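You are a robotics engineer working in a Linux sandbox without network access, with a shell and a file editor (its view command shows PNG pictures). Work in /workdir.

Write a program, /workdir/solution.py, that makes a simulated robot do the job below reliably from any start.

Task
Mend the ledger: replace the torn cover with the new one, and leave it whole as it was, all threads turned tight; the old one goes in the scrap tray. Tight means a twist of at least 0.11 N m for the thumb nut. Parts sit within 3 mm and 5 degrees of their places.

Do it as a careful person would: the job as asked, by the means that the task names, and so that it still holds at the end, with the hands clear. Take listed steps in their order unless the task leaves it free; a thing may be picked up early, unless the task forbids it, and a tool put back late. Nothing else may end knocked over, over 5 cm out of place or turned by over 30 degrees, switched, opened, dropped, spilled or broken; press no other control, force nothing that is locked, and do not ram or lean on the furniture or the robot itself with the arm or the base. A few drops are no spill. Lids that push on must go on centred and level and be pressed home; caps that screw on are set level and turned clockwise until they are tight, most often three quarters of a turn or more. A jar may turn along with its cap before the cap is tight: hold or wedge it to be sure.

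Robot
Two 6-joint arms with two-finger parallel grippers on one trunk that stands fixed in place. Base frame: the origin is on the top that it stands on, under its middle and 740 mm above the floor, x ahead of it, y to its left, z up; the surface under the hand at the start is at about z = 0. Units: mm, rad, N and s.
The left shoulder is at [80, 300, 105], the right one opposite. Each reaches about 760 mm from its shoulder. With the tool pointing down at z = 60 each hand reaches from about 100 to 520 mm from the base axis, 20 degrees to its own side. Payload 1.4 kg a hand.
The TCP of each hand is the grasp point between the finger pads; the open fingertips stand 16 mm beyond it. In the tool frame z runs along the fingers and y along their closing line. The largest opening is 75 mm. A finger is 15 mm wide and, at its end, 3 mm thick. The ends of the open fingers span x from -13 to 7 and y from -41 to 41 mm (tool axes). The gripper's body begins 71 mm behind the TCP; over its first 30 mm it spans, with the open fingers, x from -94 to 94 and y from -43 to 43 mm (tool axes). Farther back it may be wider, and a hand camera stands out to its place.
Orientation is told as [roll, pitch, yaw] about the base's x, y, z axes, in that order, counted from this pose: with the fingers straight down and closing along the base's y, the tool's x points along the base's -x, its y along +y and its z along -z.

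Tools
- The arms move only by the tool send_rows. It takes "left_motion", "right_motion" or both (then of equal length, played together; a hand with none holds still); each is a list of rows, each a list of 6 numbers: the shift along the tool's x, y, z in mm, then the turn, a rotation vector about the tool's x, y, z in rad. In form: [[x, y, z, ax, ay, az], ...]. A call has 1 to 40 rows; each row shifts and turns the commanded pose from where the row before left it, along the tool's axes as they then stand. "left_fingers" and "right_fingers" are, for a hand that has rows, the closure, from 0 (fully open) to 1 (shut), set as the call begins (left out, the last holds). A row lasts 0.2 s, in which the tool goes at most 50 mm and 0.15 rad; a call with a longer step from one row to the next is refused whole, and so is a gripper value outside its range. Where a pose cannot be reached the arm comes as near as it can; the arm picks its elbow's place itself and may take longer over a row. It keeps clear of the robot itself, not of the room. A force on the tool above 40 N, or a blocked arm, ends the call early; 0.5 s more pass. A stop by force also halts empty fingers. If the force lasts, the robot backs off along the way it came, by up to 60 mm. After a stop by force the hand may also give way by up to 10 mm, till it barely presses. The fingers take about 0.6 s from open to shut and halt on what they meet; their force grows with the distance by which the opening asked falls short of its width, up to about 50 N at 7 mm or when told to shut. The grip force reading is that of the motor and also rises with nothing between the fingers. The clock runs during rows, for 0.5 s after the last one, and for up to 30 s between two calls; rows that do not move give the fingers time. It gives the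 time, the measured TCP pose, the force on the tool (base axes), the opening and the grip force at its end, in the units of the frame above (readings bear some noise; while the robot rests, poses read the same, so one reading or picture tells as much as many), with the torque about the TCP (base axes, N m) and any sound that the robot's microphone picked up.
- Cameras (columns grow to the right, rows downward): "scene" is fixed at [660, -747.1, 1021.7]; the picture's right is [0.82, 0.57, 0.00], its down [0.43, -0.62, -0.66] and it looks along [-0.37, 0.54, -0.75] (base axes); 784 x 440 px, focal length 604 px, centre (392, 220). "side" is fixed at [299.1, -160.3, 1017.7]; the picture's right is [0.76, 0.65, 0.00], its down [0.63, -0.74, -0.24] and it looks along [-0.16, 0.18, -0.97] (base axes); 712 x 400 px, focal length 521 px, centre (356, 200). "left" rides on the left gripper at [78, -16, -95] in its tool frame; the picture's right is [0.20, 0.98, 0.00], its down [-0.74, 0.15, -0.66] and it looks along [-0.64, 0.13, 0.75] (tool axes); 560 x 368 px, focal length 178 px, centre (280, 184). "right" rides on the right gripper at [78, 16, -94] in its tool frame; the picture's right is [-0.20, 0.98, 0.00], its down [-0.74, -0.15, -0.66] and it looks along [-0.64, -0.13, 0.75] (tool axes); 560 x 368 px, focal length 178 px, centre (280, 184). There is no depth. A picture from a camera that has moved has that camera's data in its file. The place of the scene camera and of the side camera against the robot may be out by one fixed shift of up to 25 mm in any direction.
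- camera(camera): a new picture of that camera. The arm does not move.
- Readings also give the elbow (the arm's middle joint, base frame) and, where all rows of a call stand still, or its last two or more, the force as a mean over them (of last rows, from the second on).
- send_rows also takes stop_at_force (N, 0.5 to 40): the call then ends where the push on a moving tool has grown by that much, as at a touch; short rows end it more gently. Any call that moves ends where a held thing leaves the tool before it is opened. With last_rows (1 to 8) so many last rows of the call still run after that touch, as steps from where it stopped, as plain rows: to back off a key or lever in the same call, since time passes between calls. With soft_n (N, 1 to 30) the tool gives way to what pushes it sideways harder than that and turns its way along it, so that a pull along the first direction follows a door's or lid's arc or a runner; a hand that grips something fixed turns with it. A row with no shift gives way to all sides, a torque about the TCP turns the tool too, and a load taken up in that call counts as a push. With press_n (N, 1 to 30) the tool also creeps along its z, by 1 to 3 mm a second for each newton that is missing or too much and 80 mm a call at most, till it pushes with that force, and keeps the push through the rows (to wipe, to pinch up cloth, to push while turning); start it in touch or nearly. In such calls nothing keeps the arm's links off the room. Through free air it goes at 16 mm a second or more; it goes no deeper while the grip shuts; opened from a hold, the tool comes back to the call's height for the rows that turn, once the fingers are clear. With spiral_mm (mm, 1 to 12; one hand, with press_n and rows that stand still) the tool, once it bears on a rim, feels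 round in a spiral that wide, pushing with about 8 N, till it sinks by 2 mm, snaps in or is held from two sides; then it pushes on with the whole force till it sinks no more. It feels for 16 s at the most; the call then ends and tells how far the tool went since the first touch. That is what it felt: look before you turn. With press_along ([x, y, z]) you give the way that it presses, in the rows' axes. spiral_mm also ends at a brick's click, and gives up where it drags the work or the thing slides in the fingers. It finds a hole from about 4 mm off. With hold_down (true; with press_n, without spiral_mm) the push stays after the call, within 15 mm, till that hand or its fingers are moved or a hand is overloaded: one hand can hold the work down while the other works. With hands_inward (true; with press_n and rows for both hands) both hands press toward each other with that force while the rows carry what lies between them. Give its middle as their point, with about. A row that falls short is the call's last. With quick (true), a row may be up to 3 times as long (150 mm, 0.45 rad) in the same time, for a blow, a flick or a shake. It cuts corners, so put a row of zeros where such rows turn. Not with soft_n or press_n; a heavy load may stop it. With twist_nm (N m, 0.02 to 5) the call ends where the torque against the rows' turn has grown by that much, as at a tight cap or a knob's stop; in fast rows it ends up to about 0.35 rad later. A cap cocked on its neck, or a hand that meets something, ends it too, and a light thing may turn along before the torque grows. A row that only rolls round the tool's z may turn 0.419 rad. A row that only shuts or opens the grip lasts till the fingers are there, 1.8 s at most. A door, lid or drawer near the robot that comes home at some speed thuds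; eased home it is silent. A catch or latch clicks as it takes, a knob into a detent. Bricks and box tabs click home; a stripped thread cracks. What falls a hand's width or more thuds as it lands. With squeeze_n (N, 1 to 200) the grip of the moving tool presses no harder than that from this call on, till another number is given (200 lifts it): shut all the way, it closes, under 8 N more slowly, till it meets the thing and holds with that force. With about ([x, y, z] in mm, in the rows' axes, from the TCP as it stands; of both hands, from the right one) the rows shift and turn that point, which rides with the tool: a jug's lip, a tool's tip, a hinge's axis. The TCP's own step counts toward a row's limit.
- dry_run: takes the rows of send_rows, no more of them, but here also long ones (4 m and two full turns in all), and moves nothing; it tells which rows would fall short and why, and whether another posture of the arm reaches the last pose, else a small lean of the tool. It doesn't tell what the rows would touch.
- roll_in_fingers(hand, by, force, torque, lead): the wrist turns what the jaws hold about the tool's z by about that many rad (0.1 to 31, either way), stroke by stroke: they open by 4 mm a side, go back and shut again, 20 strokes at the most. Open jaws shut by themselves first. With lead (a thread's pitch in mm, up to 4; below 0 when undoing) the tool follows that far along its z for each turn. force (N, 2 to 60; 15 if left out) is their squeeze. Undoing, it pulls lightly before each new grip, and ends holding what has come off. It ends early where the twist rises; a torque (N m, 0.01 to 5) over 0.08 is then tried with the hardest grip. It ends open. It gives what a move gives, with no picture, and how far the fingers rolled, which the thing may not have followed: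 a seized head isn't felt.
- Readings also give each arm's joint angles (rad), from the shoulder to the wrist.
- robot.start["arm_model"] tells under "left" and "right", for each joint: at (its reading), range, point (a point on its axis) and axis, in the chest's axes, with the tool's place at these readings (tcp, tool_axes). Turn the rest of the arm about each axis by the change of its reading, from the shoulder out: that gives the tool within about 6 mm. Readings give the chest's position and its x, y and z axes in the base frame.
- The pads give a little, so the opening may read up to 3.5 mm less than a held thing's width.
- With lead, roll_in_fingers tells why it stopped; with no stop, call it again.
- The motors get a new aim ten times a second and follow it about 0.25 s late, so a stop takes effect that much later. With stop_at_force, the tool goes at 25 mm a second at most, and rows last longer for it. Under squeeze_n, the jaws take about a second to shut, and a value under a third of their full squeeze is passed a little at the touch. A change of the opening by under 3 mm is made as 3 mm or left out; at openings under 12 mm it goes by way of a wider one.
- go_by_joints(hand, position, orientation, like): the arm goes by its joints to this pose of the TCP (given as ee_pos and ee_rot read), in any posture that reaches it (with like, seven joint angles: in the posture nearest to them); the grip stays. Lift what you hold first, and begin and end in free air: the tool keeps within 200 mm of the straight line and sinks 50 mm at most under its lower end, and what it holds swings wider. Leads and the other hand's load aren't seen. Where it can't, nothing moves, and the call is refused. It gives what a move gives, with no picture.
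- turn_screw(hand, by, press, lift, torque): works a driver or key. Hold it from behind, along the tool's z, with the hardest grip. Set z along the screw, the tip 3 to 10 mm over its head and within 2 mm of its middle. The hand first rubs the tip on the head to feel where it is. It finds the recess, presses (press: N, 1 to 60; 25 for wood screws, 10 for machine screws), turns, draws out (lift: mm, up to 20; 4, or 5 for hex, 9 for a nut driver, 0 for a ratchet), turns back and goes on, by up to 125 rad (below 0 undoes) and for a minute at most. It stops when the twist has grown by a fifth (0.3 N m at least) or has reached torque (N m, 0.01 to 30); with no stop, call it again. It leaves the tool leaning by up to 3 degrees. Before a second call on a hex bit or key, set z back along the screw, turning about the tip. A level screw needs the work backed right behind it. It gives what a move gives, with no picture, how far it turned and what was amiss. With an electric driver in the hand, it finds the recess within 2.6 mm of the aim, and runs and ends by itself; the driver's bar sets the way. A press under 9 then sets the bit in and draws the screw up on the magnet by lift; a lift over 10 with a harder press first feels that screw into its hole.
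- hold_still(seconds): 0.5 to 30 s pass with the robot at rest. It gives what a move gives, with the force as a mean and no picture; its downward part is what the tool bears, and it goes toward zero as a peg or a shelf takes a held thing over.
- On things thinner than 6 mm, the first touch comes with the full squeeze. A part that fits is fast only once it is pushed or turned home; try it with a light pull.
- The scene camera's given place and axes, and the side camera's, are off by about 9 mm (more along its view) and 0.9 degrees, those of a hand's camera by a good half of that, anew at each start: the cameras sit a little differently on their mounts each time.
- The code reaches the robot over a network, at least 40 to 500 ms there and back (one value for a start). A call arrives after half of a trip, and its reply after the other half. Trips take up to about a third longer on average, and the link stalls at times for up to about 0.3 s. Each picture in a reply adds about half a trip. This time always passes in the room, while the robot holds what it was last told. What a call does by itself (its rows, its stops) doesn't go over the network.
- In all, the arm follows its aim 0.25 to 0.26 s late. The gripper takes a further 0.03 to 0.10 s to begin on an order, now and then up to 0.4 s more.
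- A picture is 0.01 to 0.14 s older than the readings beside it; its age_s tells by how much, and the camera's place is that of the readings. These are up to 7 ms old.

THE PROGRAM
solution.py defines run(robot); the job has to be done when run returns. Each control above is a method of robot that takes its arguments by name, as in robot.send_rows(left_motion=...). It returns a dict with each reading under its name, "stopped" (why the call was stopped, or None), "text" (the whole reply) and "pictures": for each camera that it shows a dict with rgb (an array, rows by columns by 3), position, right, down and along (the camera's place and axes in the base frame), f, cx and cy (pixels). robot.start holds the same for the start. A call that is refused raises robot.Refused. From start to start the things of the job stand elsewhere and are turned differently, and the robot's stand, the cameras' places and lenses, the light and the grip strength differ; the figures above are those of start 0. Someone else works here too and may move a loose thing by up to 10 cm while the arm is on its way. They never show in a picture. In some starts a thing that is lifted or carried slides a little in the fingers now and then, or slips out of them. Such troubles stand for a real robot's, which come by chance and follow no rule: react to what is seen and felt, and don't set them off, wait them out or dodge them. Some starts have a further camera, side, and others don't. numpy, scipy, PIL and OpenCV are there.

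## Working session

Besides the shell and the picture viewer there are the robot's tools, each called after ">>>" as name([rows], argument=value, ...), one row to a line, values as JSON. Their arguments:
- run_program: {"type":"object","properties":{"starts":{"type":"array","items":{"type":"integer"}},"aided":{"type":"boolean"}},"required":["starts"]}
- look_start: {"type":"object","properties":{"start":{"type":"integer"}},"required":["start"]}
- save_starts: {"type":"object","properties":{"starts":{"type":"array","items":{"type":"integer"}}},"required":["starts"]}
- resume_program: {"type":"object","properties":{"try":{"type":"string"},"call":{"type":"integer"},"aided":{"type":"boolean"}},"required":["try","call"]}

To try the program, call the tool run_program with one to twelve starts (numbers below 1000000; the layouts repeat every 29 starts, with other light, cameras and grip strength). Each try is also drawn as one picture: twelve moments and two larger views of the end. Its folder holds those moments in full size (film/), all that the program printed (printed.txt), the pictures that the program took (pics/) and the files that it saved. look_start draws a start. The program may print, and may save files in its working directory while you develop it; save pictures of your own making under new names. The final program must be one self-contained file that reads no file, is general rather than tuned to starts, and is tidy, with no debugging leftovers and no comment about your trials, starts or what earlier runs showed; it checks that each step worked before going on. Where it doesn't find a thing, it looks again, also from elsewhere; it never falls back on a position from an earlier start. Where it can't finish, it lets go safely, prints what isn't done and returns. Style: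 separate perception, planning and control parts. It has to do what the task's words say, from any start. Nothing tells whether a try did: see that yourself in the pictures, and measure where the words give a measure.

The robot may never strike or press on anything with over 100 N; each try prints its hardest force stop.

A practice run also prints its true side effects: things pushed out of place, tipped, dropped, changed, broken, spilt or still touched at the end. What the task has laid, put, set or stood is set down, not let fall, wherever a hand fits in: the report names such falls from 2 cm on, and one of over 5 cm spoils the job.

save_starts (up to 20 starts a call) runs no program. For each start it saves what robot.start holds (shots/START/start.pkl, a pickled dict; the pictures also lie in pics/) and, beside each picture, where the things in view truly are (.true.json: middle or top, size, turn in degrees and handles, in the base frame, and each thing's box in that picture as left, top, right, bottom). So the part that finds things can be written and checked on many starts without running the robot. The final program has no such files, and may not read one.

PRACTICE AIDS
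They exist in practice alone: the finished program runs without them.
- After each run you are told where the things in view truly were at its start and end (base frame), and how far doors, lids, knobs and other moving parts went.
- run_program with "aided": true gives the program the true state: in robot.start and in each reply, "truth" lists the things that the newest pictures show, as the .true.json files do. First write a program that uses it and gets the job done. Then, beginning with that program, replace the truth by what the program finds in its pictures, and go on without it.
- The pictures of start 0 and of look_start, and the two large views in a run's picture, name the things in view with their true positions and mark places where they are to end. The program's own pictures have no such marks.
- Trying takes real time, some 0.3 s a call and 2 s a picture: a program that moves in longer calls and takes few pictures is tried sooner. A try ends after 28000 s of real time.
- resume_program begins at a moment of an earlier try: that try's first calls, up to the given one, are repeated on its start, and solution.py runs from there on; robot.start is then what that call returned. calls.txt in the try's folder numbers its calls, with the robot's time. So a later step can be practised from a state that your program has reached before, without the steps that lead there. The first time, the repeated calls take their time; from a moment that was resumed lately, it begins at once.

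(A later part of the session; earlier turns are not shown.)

```bash
cd /workdir; mkdir -p dev view; cat > dev/layouts.py <<'E'
import json,pickle,numpy as np
for s in range(40):
    t=json.load(open(f'shots/{s}/pics/000_scene.true.json'))['things']
    d=pickle.load(open(f'shots/{s}/start.pkl','rb'))
    print(s, list(d['pictures']), d['pictures']['scene']['position'], d['pictures']['scene']['f'], d['pictures']['side']['position'], d['left_ee_pos'], d['right_ee_pos'])
    for x in t:
        if x['name'] in ('post-bound ledger','new cover','thumb nut','scrap tray','torn cover'):
            print('    ',x['name'],x['centre'],x['size'],x['yaw'],x['foot_top_z'])
    print('     other:',[(x['name'],x.get('centre'),x['size']) for x in t if x['name'] not in ('post-bound ledger','new cover','thumb nut','scrap tray','torn cover','scrap')][:3])
E
python3 dev/layouts.py | cut -c1-260 | head -250
```

```text
0 ['scene', 'right', 'left', 'side'] [ 660.  -747.1 1021.7] 604.4 [ 299.1 -160.3 1017.7] [395.4, 297.0, 121.9] [395.1, -296.6, 123.6]
     post-bound ledger [343.0, 62.0, 23.0] [165.0, 225.0, 46.0] 98.0 [0.0, 46.0]
     new cover [252.0, -244.0, 6.0] [165.0, 225.0, 12.0] -20.0 [0.0, 12.0]
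     thumb nut [403.0, 141.0, 46.0] [24.0, 24.0, 14.0] 98.0 [39.0, 52.0]
     thumb nut [264.0, 121.0, 46.0] [24.0, 24.0, 14.0] 98.0 [39.0, 52.0]
     torn cover [343.0, 62.0, 33.0] [165.0, 225.0, 12.0] 98.0 [27.0, 39.0]
     scrap tray [305.0, 295.0, 14.0] [205.0, 265.0, 28.0] 90.0 [0.0, 28.0]
     other: [('pocket volume', [305.0, -434.0, 62.0], [22.0, 150.0, 103.0]), ('pocket volume', [305.0, -488.0, 62.0], [23.0, 150.0, 103.0]), ('sorting stand', [305.0, -515.0, 19.0], [205.0, 130.0, 38.0])]
1 ['scene', 'right', 'left', 'side'] [757.3 -12.  848.6] 579.4 [  57.3  -62.4 1062.3] [397.4, 296.4, 106.7] [397.0, -296.6, 122.3]
     post-bound ledger [212.0, -33.0, 23.0] [165.0, 225.0, 46.0] 79.0 [0.0, 46.0]
     new cover [282.0, -294.0, 6.0] [165.0, 225.0, 12.0] 77.0 [0.0, 12.0]
     thumb nut [294.0, 21.0, 46.0] [24.0, 24.0, 14.0] 79.0 [39.0, 52.0]
     thumb nut [157.0, 49.0, 46.0] [24.0, 24.0, 14.0] 79.0 [39.0, 52.0]
     torn cover [212.0, -33.0, 33.0] [165.0, 225.0, 12.0] 79.0 [27.0, 39.0]
     scrap tray [305.0, 245.0, 14.0] [205.0, 265.0, 28.0] 90.0 [0.0, 28.0]
     other: [('pocket volume', [305.0, -484.0, 62.0], [22.0, 150.0, 103.0]), ('pocket volume', [305.0, -538.0, 62.0], [23.0, 150.0, 103.0]), ('sorting stand', [305.0, -565.0, 19.0], [205.0, 130.0, 38.0])]
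2 ['scene', 'right', 'left', 'side'] [1255.4  281.   754. ] 604.4 [ 320.2  211.8 1022.8] [397.6, 296.3, 120.1] [387.8, -221.2, 123.3]
     post-bound ledger [286.0, 126.0, 23.0] [165.0, 225.0, 46.0] 98.0 [0.0, 46.0]
     new cover [238.0, -128.0, 6.0] [165.0, 225.0, 12.0] -119.0 [0.0, 12.0]
     thumb nut [346.0, 204.0, 46.0] [24.0, 24.0, 14.0] 98.0 [39.0, 52.0]
     thumb nut [207.0, 186.0, 46.0] [24.0, 24.0, 14.0] 98.0 [39.0, 52.0]
     torn cover [286.0, 126.0, 33.0] [165.0, 225.0, 12.0] 98.0 [27.0, 39.0]
     scrap tray [305.0, 395.0, 14.0] [205.0, 265.0, 28.0] 90.0 [0.0, 28.0]
     other: [('pocket volume', [305.0, -334.0, 62.0], [22.0, 150.0, 103.0]), ('pocket volume', [305.0, -388.0, 62.0], [23.0, 150.0, 103.0]), ('sorting stand', [305.0, -415.0, 19.0], [205.0, 130.0, 38.0])]
3 ['scene', 'right', 'left', 'side'] [ 814.9 -198.2  767.3] 570.7 [416.7 236.1 983.3] [396.4, 296.5, 121.6] [396.5, -296.3, 122.0]
     post-bound ledger [284.0, -14.0, 23.0] [165.0, 225.0, 46.0] 85.0 [0.0, 46.0]
     new cover [279.0, -272.0, 6.0] [165.0, 225.0, 12.0] 161.0 [0.0, 12.0]
     thumb nut [360.0, 50.0, 46.0] [24.0, 24.0, 14.0] 85.0 [39.0, 52.0]
     thumb nut [220.0, 61.0, 46.0] [24.0, 24.0, 14.0] 85.0 [39.0, 52.0]
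     torn cover [284.0, -14.0, 33.0] [165.0, 225.0, 12.0] 85.0 [27.0, 39.0]
     scrap tray [255.0, 245.0, 14.0] [205.0, 265.0, 28.0] 90.0 [0.0, 28.0]
     other: [('pocket volume', [255.0, -484.0, 62.0], [22.0, 150.0, 103.0]), ('pocket volume', [255.0, -538.0, 62.0], [23.0, 150.0, 103.0]), ('sorting stand', [255.0, -565.0, 19.0], [205.0, 130.0, 38.0])]
4 ['scene', 'right', 'left', 'side'] [953.8  19.7 619.5] 604.4 [ 173.2   30.6 1052.7] [398.1, 296.8, 118.2] [396.4, -296.2, 121.6]
     post-bound ledger [303.0, 22.0, 23.0] [165.0, 225.0, 46.0] 96.0 [0.0, 46.0]
     new cover [288.0, -268.0, 6.0] [165.0, 225.0, 12.0] -21.0 [0.0, 12.0]
     thumb nut [365.0, 99.0, 46.0] [24.0, 24.0, 14.0] 96.0 [39.0, 52.0]
     thumb nut [226.0, 83.0, 46.0] [24.0, 24.0, 14.0] 96.0 [39.0, 52.0]
     torn cover [303.0, 22.0, 33.0] [165.0, 225.0, 12.0] 96.0 [27.0, 39.0]
     scrap tray [255.0, 245.0, 14.0] [205.0, 265.0, 28.0] 90.0 [0.0, 28.0]
     other: [('pocket volume', [255.0, -484.0, 62.0], [22.0, 150.0, 103.0]), ('pocket volume', [255.0, -538.0, 62.0], [23.0, 150.0, 103.0]), ('sorting stand', [255.0, -565.0, 19.0], [205.0, 130.0, 38.0])]
5 ['scene', 'right', 'left', 'side'] [627.9 461.9 729.2] 604.4 [ 312.6   10.3 1051.9] [397.5, 296.2, 124.7] [397.5, -296.7, 122.2]
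     post-bound ledger [241.0, -78.0, 23.0] [165.0, 225.0, 46.0] 79.0 [0.0, 46.0]
     new cover [336.0, -324.0, 6.0] [165.0, 225.0, 12.0] 1.0 [0.0, 12.0]
     thumb nut [322.0, -23.0, 46.0] [24.0, 24.0, 14.0] 79.0 [39.0, 52.0]
     thumb nut [185.0, 3.0, 46.0] [24.0, 24.0, 14.0] 79.0 [39.0, 52.0]
     torn cover [241.0, -78.0, 33.0] [165.0, 225.0, 12.0] 79.0 [27.0, 39.0]
     scrap tray [305.0, 195.0, 14.0] [205.0, 265.0, 28.0] 90.0 [0.0, 28.0]
     other: [('pocket volume', [305.0, -534.0, 62.0], [22.0, 150.0, 103.0]), ('pocket volume', [305.0, -588.0, 62.0], [23.0, 150.0, 103.0]), ('sorting stand', [305.0, -615.0, 19.0], [205.0, 130.0, 38.0])]
6 ['scene', 'right', 'left', 'side'] [967.5  79.  612.9] 604.4 [ 336.6 -220.5 1047.6] [399.0, 296.2, 115.9] [397.2, -295.9, 121.8]
     post-bound ledger [224.0, 65.0, 23.0] [165.0, 225.0, 46.0] 99.0 [0.0, 46.0]
     new cover [287.0, -247.0, 6.0] [165.0, 225.0, 12.0] 131.0 [0.0, 12.0]
     thumb nut [282.0, 145.0, 46.0] [24.0, 24.0, 14.0] 99.0 [39.0, 52.0]
     thumb nut [144.0, 123.0, 46.0] [24.0, 24.0, 14.0] 99.0 [39.0, 52.0]
     torn cover [224.0, 65.0, 33.0] [165.0, 225.0, 12.0] 99.0 [27.0, 39.0]
     scrap tray [305.0, 295.0, 14.0] [205.0, 265.0, 28.0] 90.0 [0.0, 28.0]
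     other: [('pocket volume', [305.0, -434.0, 62.0], [22.0, 150.0, 103.0]), ('pocket volume', [305.0, -488.0, 62.0], [23.0, 150.0, 103.0]), ('sorting stand', [305.0, -515.0, 19.0], [205.0, 130.0, 38.0])]
7 ['scene', 'right', 'left', 'side'] [934.2  57.4 710.1] 604.4 [ 340.1 -139.9 1027. ] [396.2, 296.2, 128.8] [397.0, -296.0, 122.5]
     post-bound ledger [352.0, 44.0, 23.0] [165.0, 225.0, 46.0] 110.0 [0.0, 46.0]
     new cover [297.0, -221.0, 6.0] [165.0, 225.0, 12.0] -124.0 [0.0, 12.0]
     thumb nut [394.0, 133.0, 46.0] [24.0, 24.0, 14.0] 110.0 [39.0, 52.0]
     thumb nut [262.0, 86.0, 46.0] [24.0, 24.0, 14.0] 110.0 [39.0, 52.0]
     torn cover [352.0, 44.0, 33.0] [165.0, 225.0, 12.0] 110.0 [27.0, 39.0]
     scrap tray [305.0, 295.0, 14.0] [205.0, 265.0, 28.0] 90.0 [0.0, 28.0]
     other: [('pocket volume', [305.0, -434.0, 62.0], [22.0, 150.0, 103.0]), ('pocket volume', [305.0, -488.0, 62.0], [23.0, 150.0, 103.0]), ('sorting stand', [305.0, -515.0, 19.0], [205.0, 130.0, 38.0])]
8 ['scene', 'right', 'left', 'side'] [ 699.7 -413.4  797. ] 463.7 [ 198.7  205.8 1038.4] [396.5, 296.9, 114.8] [398.3, -295.9, 121.3]
     post-bound ledger [209.0, -4.0, 23.0] [165.0, 225.0, 46.0] 92.0 [0.0, 46.0]
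     new cover [278.0, -323.0, 6.0] [165.0, 225.0, 12.0] -172.0 [0.0, 12.0]
     thumb nut [277.0, 68.0, 46.0] [24.0, 24.0, 14.0] 92.0 [39.0, 52.0]
     thumb nut [137.0, 64.0, 46.0] [24.0, 24.0, 14.0] 92.0 [39.0, 52.0]
     torn cover [209.0, -4.0, 33.0] [165.0, 225.0, 12.0] 92.0 [27.0, 39.0]
     scrap tray [305.0, 245.0, 14.0] [205.0, 265.0, 28.0] 90.0 [0.0, 28.0]
     other: [('pocket volume', [305.0, -484.0, 62.0], [22.0, 150.0, 103.0]), ('pocket volume', [305.0, -538.0, 62.0], [23.0, 150.0, 103.0]), ('sorting stand', [305.0, -565.0, 19.0], [205.0, 130.0, 38.0])]
9 ['scene', 'right', 'left', 'side'] [ 523.1 -479.4  896.5] 406.8 [ 229.    37.2 1066.1] [397.5, 296.2, 104.6] [396.8, -296.3, 121.6]
     post-bound ledger [298.0, -12.0, 23.0] [165.0, 225.0, 46.0] 75.0 [0.0, 46.0]
     new cover [273.0, -309.0, 6.0] [165.0, 225.0, 12.0] 45.0 [0.0, 12.0]
     thumb nut [384.0, 38.0, 46.0] [24.0, 24.0, 14.0] 75.0 [39.0, 52.0]
     thumb nut [249.0, 74.0, 46.0] [24.0, 24.0, 14.0] 75.0 [39.0, 52.0]
     torn cover [298.0, -12.0, 33.0] [165.0, 225.0, 12.0] 75.0 [27.0, 39.0]
     scrap tray [255.0, 245.0, 14.0] [205.0, 265.0, 28.0] 90.0 [0.0, 28.0]
     other: [('pocket volume', [255.0, -484.0, 62.0], [22.0, 150.0, 103.0]), ('pocket volume', [255.0, -538.0, 62.0], [23.0, 150.0, 103.0]), ('sorting stand', [255.0, -565.0, 19.0], [205.0, 130.0, 38.0])]
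10 ['scene', 'right', 'left', 'side'] [ 739.4 -239.9  740. ] 604.4 [ 218.  -119.2 1029.9] [396.1, 296.7, 117.1] [395.3, -296.4, 122.6]
     post-bound ledger [190.0, 75.0, 23.0] [165.0, 225.0, 46.0] 86.0 [0.0, 46.0]
     new cover [244.0, -195.0, 6.0] [165.0, 225.0, 12.0] 97.0 [0.0, 12.0]
     thumb nut [265.0, 139.0, 46.0] [24.0, 24.0, 14.0] 86.0 [39.0, 52.0]
     thumb nut [125.0, 150.0, 46.0] [24.0, 24.0, 14.0] 86.0 [39.0, 52.0]
     torn cover [190.0, 75.0, 33.0] [165.0, 225.0, 12.0] 86.0 [27.0, 39.0]
     scrap tray [255.0, 345.0, 14.0] [205.0, 265.0, 28.0] 90.0 [0.0, 28.0]
     other: [('pocket volume', [255.0, -384.0, 62.0], [22.0, 150.0, 103.0]), ('pocket volume', [255.0, -438.0, 62.0], [23.0, 150.0, 103.0]), ('sorting stand', [255.0, -465.0, 19.0], [205.0, 130.0, 38.0])]
11 ['scene', 'right', 'left', 'side'] [ 664.8 -532.   691.8] 475.8 [ 312.   -58.  1058.8] [395.0, 296.3, 117.9] [395.0, -297.3, 123.6]
     post-bound ledger [230.0, 51.0, 23.0] [165.0, 225.0, 46.0] 112.0 [0.0, 46.0]
     new cover [279.0, -271.0, 6.0] [165.0, 225.0, 12.0] 173.0 [0.0, 12.0]
     thumb nut [270.0, 141.0, 46.0] [24.0, 24.0, 14.0] 112.0 [39.0, 52.0]
     thumb nut [140.0, 90.0, 46.0] [24.0, 24.0, 14.0] 112.0 [39.0, 52.0]
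     torn cover [230.0, 51.0, 33.0] [165.0, 225.0, 12.0] 112.0 [27.0, 39.0]
     scrap tray [305.0, 295.0, 14.0] [205.0, 265.0, 28.0] 90.0 [0.0, 28.0]
     other: [('pocket volume', [305.0, -434.0, 62.0], [22.0, 150.0, 103.0]), ('pocket volume', [305.0, -488.0, 62.0], [23.0, 150.0, 103.0]), ('sorting stand', [305.0, -515.0, 19.0], [205.0, 130.0, 38.0])]
12 ['scene', 'right', 'left', 'side'] [816.7 -63.7 817.6] 604.4 [  51.3  -12.7 1047.6] [398.1, 296.2, 115.0] [397.0, -296.8, 127.7]
     post-bound ledger [257.0, 14.0, 23.0] [165.0, 225.0, 46.0] 56.0 [0.0, 46.0]
     new cover [282.0, -265.0, 6.0] [165.0, 225.0, 12.0] 74.0 [0.0, 12.0]
     thumb nut [354.0, 32.0, 46.0] [24.0, 24.0, 14.0] 56.0 [39.0, 52.0]
     thumb nut [238.0, 110.0, 46.0] [24.0, 24.0, 14.0] 56.0 [39.0, 52.0]
     torn cover [257.0, 14.0, 33.0] [165.0, 225.0, 12.0] 56.0 [27.0, 39.0]
     scrap tray [305.0, 295.0, 14.0] [205.0, 265.0, 28.0] 90.0 [0.0, 28.0]
     other: [('pocket volume', [305.0, -434.0, 62.0], [22.0, 150.0, 103.0]), ('pocket volume', [305.0, -488.0, 62.0], [23.0, 150.0, 103.0]), ('sorting stand', [305.0, -515.0, 19.0], [205.0, 130.0, 38.0])]
13 ['scene', 'right', 'left', 'side'] [ 838.1 -613.5 1059.9] 604.4 [  44.3  177.2 1034.3] [396.9, 296.3, 124.8] [395.9, -296.3, 122.7]
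     post-bound ledger [261.0, -31.0, 23.0] [165.0, 225.0, 46.0] 79.0 [0.0, 46.0]
     new cover [270.0, -308.0, 6.0] [165.0, 225.0, 12.0] 108.0 [0.0, 12.0]
     thumb nut [343.0, 24.0, 46.0] [24.0, 24.0, 14.0] 79.0 [39.0, 52.0]
     thumb nut [206.0, 50.0, 46.0] [24.0, 24.0, 14.0] 79.0 [39.0, 52.0]
     torn cover [261.0, -31.0, 33.0] [165.0, 225.0, 12.0] 79.0 [27.0, 39.0]
     scrap tray [255.0, 245.0, 14.0] [205.0, 265.0, 28.0] 90.0 [0.0, 28.0]
     other: [('pocket volume', [255.0, -484.0, 62.0], [22.0, 150.0, 103.0]), ('pocket volume', [255.0, -538.0, 62.0], [23.0, 150.0, 103.0]), ('sorting stand', [255.0, -565.0, 19.0], [205.0, 130.0, 38.0])]
14 ['scene', 'right', 'left', 'side'] [ 846.  -206.3  740.5] 491.3 [ 149.9 -233.7 1043.3] [396.8, 296.3, 116.0] [398.2, -296.5, 121.9]
     post-bound ledger [206.0, 76.0, 23.0] [165.0, 225.0, 46.0] 89.0 [0.0, 46.0]
     new cover [328.0, -194.0, 6.0] [165.0, 225.0, 12.0] 30.0 [0.0, 12.0]
     thumb nut [278.0, 144.0, 46.0] [24.0, 24.0, 14.0] 89.0 [39.0, 52.0]
     thumb nut [138.0, 147.0, 46.0] [24.0, 24.0, 14.0] 89.0 [39.0, 52.0]
     torn cover [206.0, 76.0, 33.0] [165.0, 225.0, 12.0] 89.0 [27.0, 39.0]
     scrap tray [305.0, 295.0, 14.0] [205.0, 265.0, 28.0] 90.0 [0.0, 28.0]
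     other: [('pocket volume', [305.0, -434.0, 62.0], [22.0, 150.0, 103.0]), ('pocket volume', [305.0, -488.0, 62.0], [23.0, 150.0, 103.0]), ('sorting stand', [305.0, -515.0, 19.0], [205.0, 130.0, 38.0])]
15 ['scene', 'right', 'left', 'side'] [767.5 100.7 840.7] 593.3 [ -15.7 -126.9  971.1] [394.9, 296.7, 119.6] [396.6, -296.1, 122.3]
     post-bound ledger [344.0, 53.0, 23.0] [165.0, 225.0, 46.0] 105.0 [0.0, 46.0]
     new cover [274.0, -251.0, 6.0] [165.0, 225.0, 12.0] 87.0 [0.0, 12.0]
     thumb nut [393.0, 138.0, 46.0] [24.0, 24.0, 14.0] 105.0 [39.0, 52.0]
     thumb nut [258.0, 101.0, 46.0] [24.0, 24.0, 14.0] 105.0 [39.0, 52.0]
     torn cover [344.0, 53.0, 33.0] [165.0, 225.0, 12.0] 105.0 [27.0, 39.0]
     scrap tray [305.0, 295.0, 14.0] [205.0, 265.0, 28.0] 90.0 [0.0, 28.0]
     other: [('pocket volume', [305.0, -434.0, 62.0], [22.0, 150.0, 103.0]), ('pocket volume', [305.0, -488.0, 62.0], [23.0, 150.0, 103.0]), ('sorting stand', [305.0, -515.0, 19.0], [205.0, 130.0, 38.0])]
16 ['scene', 'right', 'left', 'side'] [832.1 -36.2 756.4] 591.4 [-7.0000e-01 -1.6800e+01  1.0459e+03] [396.3, 296.3, 116.7] [396.5, -296.7, 121.8]
     post-bound ledger [242.0, -7.0, 23.0] [165.0, 225.0, 46.0] 114.0 [0.0, 46.0]
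     new cover [302.0, -238.0, 6.0] [165.0, 225.0, 12.0] 90.0 [0.0, 12.0]
     thumb nut [277.0, 85.0, 46.0] [24.0, 24.0, 14.0] 114.0 [39.0, 52.0]
     thumb nut [150.0, 28.0, 46.0] [24.0, 24.0, 14.0] 114.0 [39.0, 52.0]
     torn cover [242.0, -7.0, 33.0] [165.0, 225.0, 12.0] 114.0 [27.0, 39.0]
     scrap tray [305.0, 295.0, 14.0] [205.0, 265.0, 28.0] 90.0 [0.0, 28.0]
     other: [('pocket volume', [305.0, -434.0, 62.0], [22.0, 150.0, 103.0]), ('pocket volume', [305.0, -488.0, 62.0], [23.0, 150.0, 103.0]), ('sorting stand', [305.0, -515.0, 19.0], [205.0, 130.0, 38.0])]
17 ['scene', 'right', 'left', 'side'] [705.4 204.2 856.7] 573.2 [ 156.7   81.6 1080.7] [396.5, 296.9, 128.4] [396.8, -296.8, 122.5]
     post-bound ledger [219.0, -31.0, 23.0] [165.0, 225.0, 46.0] 100.0 [0.0, 46.0]
     new cover [312.0, -334.0, 6.0] [165.0, 225.0, 12.0] 24.0 [0.0, 12.0]
     thumb nut [276.0, 50.0, 46.0] [24.0, 24.0, 14.0] 100.0 [39.0, 52.0]
     thumb nut [138.0, 25.0, 46.0] [24.0, 24.0, 14.0] 100.0 [39.0, 52.0]
     torn cover [219.0, -31.0, 33.0] [165.0, 225.0, 12.0] 100.0 [27.0, 39.0]
     scrap tray [305.0, 195.0, 14.0] [205.0, 265.0, 28.0] 90.0 [0.0, 28.0]
     other: [('pocket volume', [305.0, -534.0, 62.0], [22.0, 150.0, 103.0]), ('pocket volume', [305.0, -588.0, 62.0], [23.0, 150.0, 103.0]), ('sorting stand', [305.0, -615.0, 19.0], [205.0, 130.0, 38.0])]
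18 ['scene', 'right', 'left', 'side'] [ 791.9 -312.5 1134.5] 604.4 [ 119.4 -138.8 1001.5] [397.6, 296.7, 119.5] [396.1, -296.4, 122.6]
     post-bound ledger [223.0, 96.0, 23.0] [165.0, 225.0, 46.0] 71.0 [0.0, 46.0]
     new cover [224.0, -163.0, 6.0] [165.0, 225.0, 12.0] 86.0 [0.0, 12.0]
     thumb nut [312.0, 139.0, 46.0] [24.0, 24.0, 14.0] 71.0 [39.0, 52.0]
     thumb nut [179.0, 184.0, 46.0] [24.0, 24.0, 14.0] 71.0 [39.0, 52.0]
     torn cover [223.0, 96.0, 33.0] [165.0, 225.0, 12.0] 71.0 [27.0, 39.0]
     scrap tray [255.0, 345.0, 14.0] [205.0, 265.0, 28.0] 90.0 [0.0, 28.0]
     other: [('pocket volume', [255.0, -384.0, 62.0], [22.0, 150.0, 103.0]), ('pocket volume', [255.0, -438.0, 62.0], [23.0, 150.0, 103.0]), ('sorting stand', [255.0, -465.0, 19.0], [205.0, 130.0, 38.0])]
19 ['scene', 'right', 'left', 'side'] [ 980.  -178.2  594.8] 604.4 [ 288.4  117.8 1033. ] [398.7, 296.3, 115.9] [396.5, -296.5, 121.9]
     post-bound ledger [357.0, 42.0, 23.0] [165.0, 225.0, 46.0] 95.0 [0.0, 46.0]
     new cover [283.0, -216.0, 6.0] [165.0, 225.0, 12.0] 42.0 [0.0, 12.0]
     thumb nut [421.0, 117.0, 46.0] [24.0, 24.0, 14.0] 95.0 [39.0, 52.0]
     thumb nut [282.0, 106.0, 46.0] [24.0, 24.0, 14.0] 95.0 [39.0, 52.0]
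     torn cover [357.0, 42.0, 33.0] [165.0, 225.0, 12.0] 95.0 [27.0, 39.0]
     scrap tray [305.0, 295.0, 14.0] [205.0, 265.0, 28.0] 90.0 [0.0, 28.0]
     other: [('pocket volume', [305.0, -434.0, 62.0], [22.0, 150.0, 103.0]), ('pocket volume', [305.0, -488.0, 62.0], [23.0, 150.0, 103.0]), ('sorting stand', [305.0, -515.0, 19.0], [205.0, 130.0, 38.0])]
20 ['scene', 'right', 'left', 'side'] [ 847.8 -158.5  766.9] 564.1 [ -64.2  -27.2 1032.6] [395.0, 296.9, 117.6] [397.6, -296.2, 121.8]
     post-bound ledger [279.0, 6.0, 23.0] [165.0, 225.0, 46.0] 91.0 [0.0, 46.0]
     new cover [280.0, -255.0, 6.0] [165.0, 225.0, 12.0] 116.0 [0.0, 12.0]
     thumb nut [349.0, 76.0, 46.0] [24.0, 24.0, 14.0] 91.0 [39.0, 52.0]
     thumb nut [209.0, 75.0, 46.0] [24.0, 24.0, 14.0] 91.0 [39.0, 52.0]
     torn cover [279.0, 6.0, 33.0] [165.0, 225.0, 12.0] 91.0 [27.0, 39.0]
     scrap tray [305.0, 295.0, 14.0] [205.0, 265.0, 28.0] 90.0 [0.0, 28.0]
     other: [('pocket volume', [305.0, -434.0, 62.0], [22.0, 150.0, 103.0]), ('pocket volume', [305.0, -488.0, 62.0], [23.0, 150.0, 103.0]), ('sorting stand', [305.0, -515.0, 19.0], [205.0, 130.0, 38.0])]
21 ['scene', 'right', 'left', 'side'] [ 265.6 1509.6  954.9] 604.4 [ 286.9  -93.3 1002.3] [397.8, 296.1, 107.7] [386.8, -221.0, 123.2]
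     post-bound ledger [313.0, 140.0, 23.0] [165.0, 225.0, 46.0] 96.0 [0.0, 46.0]
     new cover [228.0, -138.0, 6.0] [165.0, 225.0, 12.0] -17.0 [0.0, 12.0]
     thumb nut [375.0, 217.0, 46.0] [24.0, 24.0, 14.0] 96.0 [39.0, 52.0]
     thumb nut [236.0, 202.0, 46.0] [24.0, 24.0, 14.0] 96.0 [39.0, 52.0]
     torn cover [313.0, 140.0, 33.0] [165.0, 225.0, 12.0] 96.0 [27.0, 39.0]
     scrap tray [305.0, 395.0, 14.0] [205.0, 265.0, 28.0] 90.0 [0.0, 28.0]
     other: [('pocket volume', [305.0, -334.0, 62.0], [22.0, 150.0, 103.0]), ('pocket volume', [305.0, -388.0, 62.0], [23.0, 150.0, 103.0]), ('sorting stand', [305.0, -415.0, 19.0], [205.0, 130.0, 38.0])]
22 ['scene', 'right', 'left', 'side'] [1220.3 -159.4  782.6] 604.4 [ 328.5  -64.4 1040.9] [397.7, 296.9, 124.4] [394.7, -296.9, 123.6]
     post-bound ledger [259.0, 0.0, 23.0] [165.0, 225.0, 46.0] 106.0 [0.0, 46.0]
     new cover [281.0, -277.0, 6.0] [165.0, 225.0, 12.0] 174.0 [0.0, 12.0]
     thumb nut [308.0, 86.0, 46.0] [24.0, 24.0, 14.0] 106.0 [39.0, 52.0]
     thumb nut [173.0, 48.0, 46.0] [24.0, 24.0, 14.0] 106.0 [39.0, 52.0]
     torn cover [259.0, 0.0, 33.0] [165.0, 225.0, 12.0] 106.0 [27.0, 39.0]
     scrap tray [255.0, 245.0, 14.0] [205.0, 265.0, 28.0] 90.0 [0.0, 28.0]
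     other: [('pocket volume', [255.0, -484.0, 62.0], [22.0, 150.0, 103.0]), ('pocket volume', [255.0, -538.0, 62.0], [23.0, 150.0, 103.0]), ('sorting stand', [255.0, -565.0, 19.0], [205.0, 130.0, 38.0])]
23 ['scene', 'right', 'left', 'side'] [-102.9  650.5  692.1] 492.8 [ 341.5   68.5 1033.3] [396.3, 296.5, 116.5] [396.8, -296.2, 121.7]
     post-bound ledger [193.0, -13.0, 23.0] [165.0, 225.0, 46.0] 71.0 [0.0, 46.0]
     new cover [264.0, -289.0, 6.0] [165.0, 225.0, 12.0] -86.0 [0.0, 12.0]
     thumb nut [282.0, 31.0, 46.0] [24.0, 24.0, 14.0] 71.0 [39.0, 52.0]
     thumb nut [149.0, 76.0, 46.0] [24.0, 24.0, 14.0] 71.0 [39.0, 52.0]
     torn cover [193.0, -12.0, 33.0] [165.0, 225.0, 12.0] 71.0 [27.0, 39.0]
     scrap tray [255.0, 245.0, 14.0] [205.0, 265.0, 28.0] 90.0 [0.0, 28.0]
     other: [('pocket volume', [255.0, -484.0, 62.0], [22.0, 150.0, 103.0]), ('pocket volume', [255.0, -538.0, 62.0], [23.0, 150.0, 103.0]), ('sorting stand', [255.0, -565.0, 19.0], [205.0, 130.0, 38.0])]
24 ['scene', 'right', 'left', 'side'] [778.6  41.3 805.3] 570.2 [  10.6   38.7 1032.4] [398.7, 296.9, 113.9] [395.4, -296.5, 123.4]
     post-bound ledger [248.0, -26.0, 23.0] [165.0, 225.0, 46.0] 97.0 [0.0, 46.0]
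     new cover [281.0, -291.0, 6.0] [165.0, 225.0, 12.0] 23.0 [0.0, 12.0]
     thumb nut [309.0, 51.0, 46.0] [24.0, 24.0, 14.0] 97.0 [39.0, 52.0]
     thumb nut [170.0, 34.0, 46.0] [24.0, 24.0, 14.0] 97.0 [39.0, 52.0]
     torn cover [248.0, -26.0, 33.0] [165.0, 225.0, 12.0] 97.0 [27.0, 39.0]
     scrap tray [305.0, 195.0, 14.0] [205.0, 265.0, 28.0] 90.0 [0.0, 28.0]
     other: [('pocket volume', [305.0, -534.0, 62.0], [22.0, 150.0, 103.0]), ('pocket volume', [305.0, -588.0, 62.0], [23.0, 150.0, 103.0]), ('sorting stand', [305.0, -615.0, 19.0], [205.0, 130.0, 38.0])]
25 ['scene', 'right', 'left', 'side'] [824.6 -47.7 781.6] 598.6 [ 142.1   71.3 1049.7] [398.2, 296.4, 119.5] [393.9, -296.7, 125.0]
     post-bound ledger [240.0, -37.0, 23.0] [165.0, 225.0, 46.0] 82.0 [0.0, 46.0]
     new cover [283.0, -293.0, 6.0] [165.0, 225.0, 12.0] 56.0 [0.0, 12.0]
     thumb nut [319.0, 22.0, 46.0] [24.0, 24.0, 14.0] 82.0 [39.0, 52.0]
     thumb nut [180.0, 41.0, 46.0] [24.0, 24.0, 14.0] 82.0 [39.0, 52.0]
     torn cover [240.0, -37.0, 33.0] [165.0, 225.0, 12.0] 82.0 [27.0, 39.0]
     scrap tray [305.0, 195.0, 14.0] [205.0, 265.0, 28.0] 90.0 [0.0, 28.0]
     other: [('pocket volume', [305.0, -534.0, 62.0], [22.0, 150.0, 103.0]), ('pocket volume', [305.0, -588.0, 62.0], [23.0, 150.0, 103.0]), ('sorting stand', [305.0, -615.0, 19.0], [205.0, 130.0, 38.0])]
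26 ['scene', 'right', 'left', 'side'] [ 852.7 -235.   717. ] 604.4 [ -34.2   28.5 1000.2] [397.4, 296.0, 111.5] [396.0, -296.3, 122.8]
     post-bound ledger [328.0, 13.0, 23.0] [165.0, 225.0, 46.0] 109.0 [0.0, 46.0]
     new cover [268.0, -268.0, 6.0] [165.0, 225.0, 12.0] 177.0 [0.0, 12.0]
     thumb nut [372.0, 101.0, 46.0] [24.0, 24.0, 14.0] 109.0 [39.0, 52.0]
     thumb nut [239.0, 56.0, 46.0] [24.0, 24.0, 14.0] 109.0 [39.0, 52.0]
     torn cover [328.0, 13.0, 33.0] [165.0, 225.0, 12.0] 109.0 [27.0, 39.0]
     scrap tray [305.0, 295.0, 14.0] [205.0, 265.0, 28.0] 90.0 [0.0, 28.0]
     other: [('pocket volume', [305.0, -434.0, 62.0], [22.0, 150.0, 103.0]), ('pocket volume', [305.0, -488.0, 62.0], [23.0, 150.0, 103.0]), ('sorting stand', [305.0, -515.0, 19.0], [205.0, 130.0, 38.0])]
27 ['scene', 'right', 'left', 'side'] [814.9 192.2 698.7] 552.6 [ 229.    -8.6 1061.2] [395.3, 296.6, 109.6] [397.7, -296.8, 122.7]
     post-bound ledger [198.0, -104.0, 23.0] [165.0, 225.0, 46.0] 118.0 [0.0, 46.0]
     new cover [253.0, -378.0, 6.0] [165.0, 225.0, 12.0] 93.0 [0.0, 12.0]
     thumb nut [227.0, -10.0, 46.0] [24.0, 24.0, 14.0] 118.0 [39.0, 52.0]
     thumb nut [103.0, -76.0, 46.0] [24.0, 24.0, 14.0] 118.0 [39.0, 52.0]
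     torn cover [198.0, -104.0, 33.0] [165.0, 225.0, 12.0] 118.0 [27.0, 39.0]
     scrap tray [305.0, 195.0, 14.0] [205.0, 265.0, 28.0] 90.0 [0.0, 28.0]
     other: [('pocket volume', [305.0, -534.0, 62.0], [22.0, 150.0, 103.0]), ('pocket volume', [305.0, -588.0, 62.0], [23.0, 150.0, 103.0]), ('sorting stand', [305.0, -615.0, 19.0], [205.0, 130.0, 38.0])]
28 ['scene', 'right', 'left', 'side'] [ 820.5 -772.   935.2] 604.4 [ 261.2   -2.2 1079.1] [396.8, 296.5, 116.8] [396.3, -296.3, 122.1]
     post-bound ledger [252.0, 57.0, 23.0] [165.0, 225.0, 46.0] 88.0 [0.0, 46.0]
     new cover [274.0, -261.0, 6.0] [165.0, 225.0, 12.0] 51.0 [0.0, 12.0]
     thumb nut [325.0, 124.0, 46.0] [24.0, 24.0, 14.0] 88.0 [39.0, 52.0]
     thumb nut [185.0, 128.0, 46.0] [24.0, 24.0, 14.0] 88.0 [39.0, 52.0]
     torn cover [252.0, 57.0, 33.0] [165.0, 225.0, 12.0] 88.0 [27.0, 39.0]
     scrap tray [305.0, 295.0, 14.0] [205.0, 265.0, 28.0] 90.0 [0.0, 28.0]
     other: [('pocket volume', [305.0, -434.0, 62.0], [22.0, 150.0, 103.0]), ('pocket volume', [305.0, -488.0, 62.0], [23.0, 150.0, 103.0]), ('sorting stand', [305.0, -515.0, 19.0], [205.0, 130.0, 38.0])]
29 ['scene', 'right', 'left', 'side'] [810.3  99.8 814.1] 604.4 [  33.8  -60.4 1007.3] [395.4, 297.1, 121.5] [394.9, -296.6, 123.2]
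     post-bound ledger [343.0, 62.0, 23.0] [165.0, 225.0, 46.0] 98.0 [0.0, 46.0]
     new cover [252.0, -244.0, 6.0] [165.0, 225.0, 12.0] -20.0 [0.0, 12.0]
     thumb nut [403.0, 141.0, 46.0] [24.0, 24.0, 14.0] 98.0 [39.0, 52.0]
     thumb nut [264.0, 121.0, 46.0] [24.0, 24.0, 14.0] 98.0 [39.0, 52.0]
     torn cover [343.0, 62.0, 33.0] [165.0, 225.0, 12.0] 98.0 [27.0, 39.0]
     scrap tray [305.0, 295.0, 14.0] [205.0, 265.0, 28.0] 90.0 [0.0, 28.0]
     other: [('pocket volume', [305.0, -434.0, 62.0], [22.0, 150.0, 103.0]), ('pocket volume', [305.0, -488.0, 62.0], [23.0, 150.0, 103.0]), ('sorting stand', [305.0, -515.0, 19.0], [205.0, 130.0, 38.0])]
30 ['scene', 'right', 'left', 'side'] [ 654.7 -644.7 1140.1] 590.3 [ 243.7  -62.9 1066.6] [397.3, 296.5, 106.5] [396.8, -296.6, 122.1]
     post-bound ledger [212.0, -33.0, 23.0] [165.0, 225.0, 46.0] 79.0 [0.0, 46.0]
     new cover [282.0, -294.0, 6.0] [165.0, 225.0, 12.0] 77.0 [0.0, 12.0]
     thumb nut [294.0, 21.0, 46.0] [24.0, 24.0, 14.0] 79.0 [39.0, 52.0]
     thumb nut [157.0, 49.0, 46.0] [24.0, 24.0, 14.0] 79.0 [39.0, 52.0]
     torn cover [212.0, -33.0, 33.0] [165.0, 225.0, 12.0] 79.0 [27.0, 39.0]
     scrap tray [305.0, 245.0, 14.0] [205.0, 265.0, 28.0] 90.0 [0.0, 28.0]
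     other: [('pocket volume', [305.0, -484.0, 62.0], [22.0, 150.0, 103.0]), ('pocket volume', [305.0, -538.0, 62.0], [23.0, 150.0, 103.0]), ('sorting stand', [305.0, -565.0, 19.0], [205.0, 130.0, 38.0])]
31 ['scene', 'right', 'left', 'side'] [743.  299.9 822.3] 604.4 [ 343.6 -195.6 1337.2] [397.3, 296.4, 120.2] [387.9, -221.2, 123.5]
     post-bound ledger [286.0, 126.0, 23.0] [165.0, 225.0, 46.0] 98.0 [0.0, 46.0]
```

```bash
cd /workdir; cat > dev/mont.py <<'E'
import sys,cv2,numpy as np
def mont(files,out,cols=3,scale=1.0,labels=None):
    ims=[cv2.imread(f) if isinstance(f,str) else f for f in files]
    ims=[cv2.resize(i,None,fx=scale,fy=scale,interpolation=cv2.INTER_CUBIC if scale>1 else cv2.INTER_AREA) for i in ims]
    h=max(i.shape[0] for i in ims); w=max(i.shape[1] for i in ims)
    rows=(len(ims)+cols-1)//cols
    o=np.zeros((rows*h,cols*w,3),np.uint8)
    for k,i in enumerate(ims):
        r,c=divmod(k,cols)
        o[r*h:r*h+i.shape[0],c*w:c*w+i.shape[1]]=i
        lab=labels[k] if labels else (files[k][-28:] if isinstance(files[k],str) else str(k))
        cv2.putText(o,str(lab),(c*w+4,r*h+14),0,0.5,(0,255,255),1)
    cv2.imwrite(out,o)
if __name__=='__main__':
    mont(sys.argv[4:],sys.argv[1],int(sys.argv[2]),float(sys.argv[3]))
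E
python3 dev/mont.py view/a.png 3 0.85 $(for i in 0 1 2 3 4 5 6 7 8 9 10 11; do echo shots/$i/pics/000_scene.png; done)
python3 dev/mont.py view/b.png 3 0.9 $(for i in 0 1 2 3 4 5 6 7 8 9 10 11; do echo shots/$i/pics/000_side.png; done)
```

```text
(no output)
```

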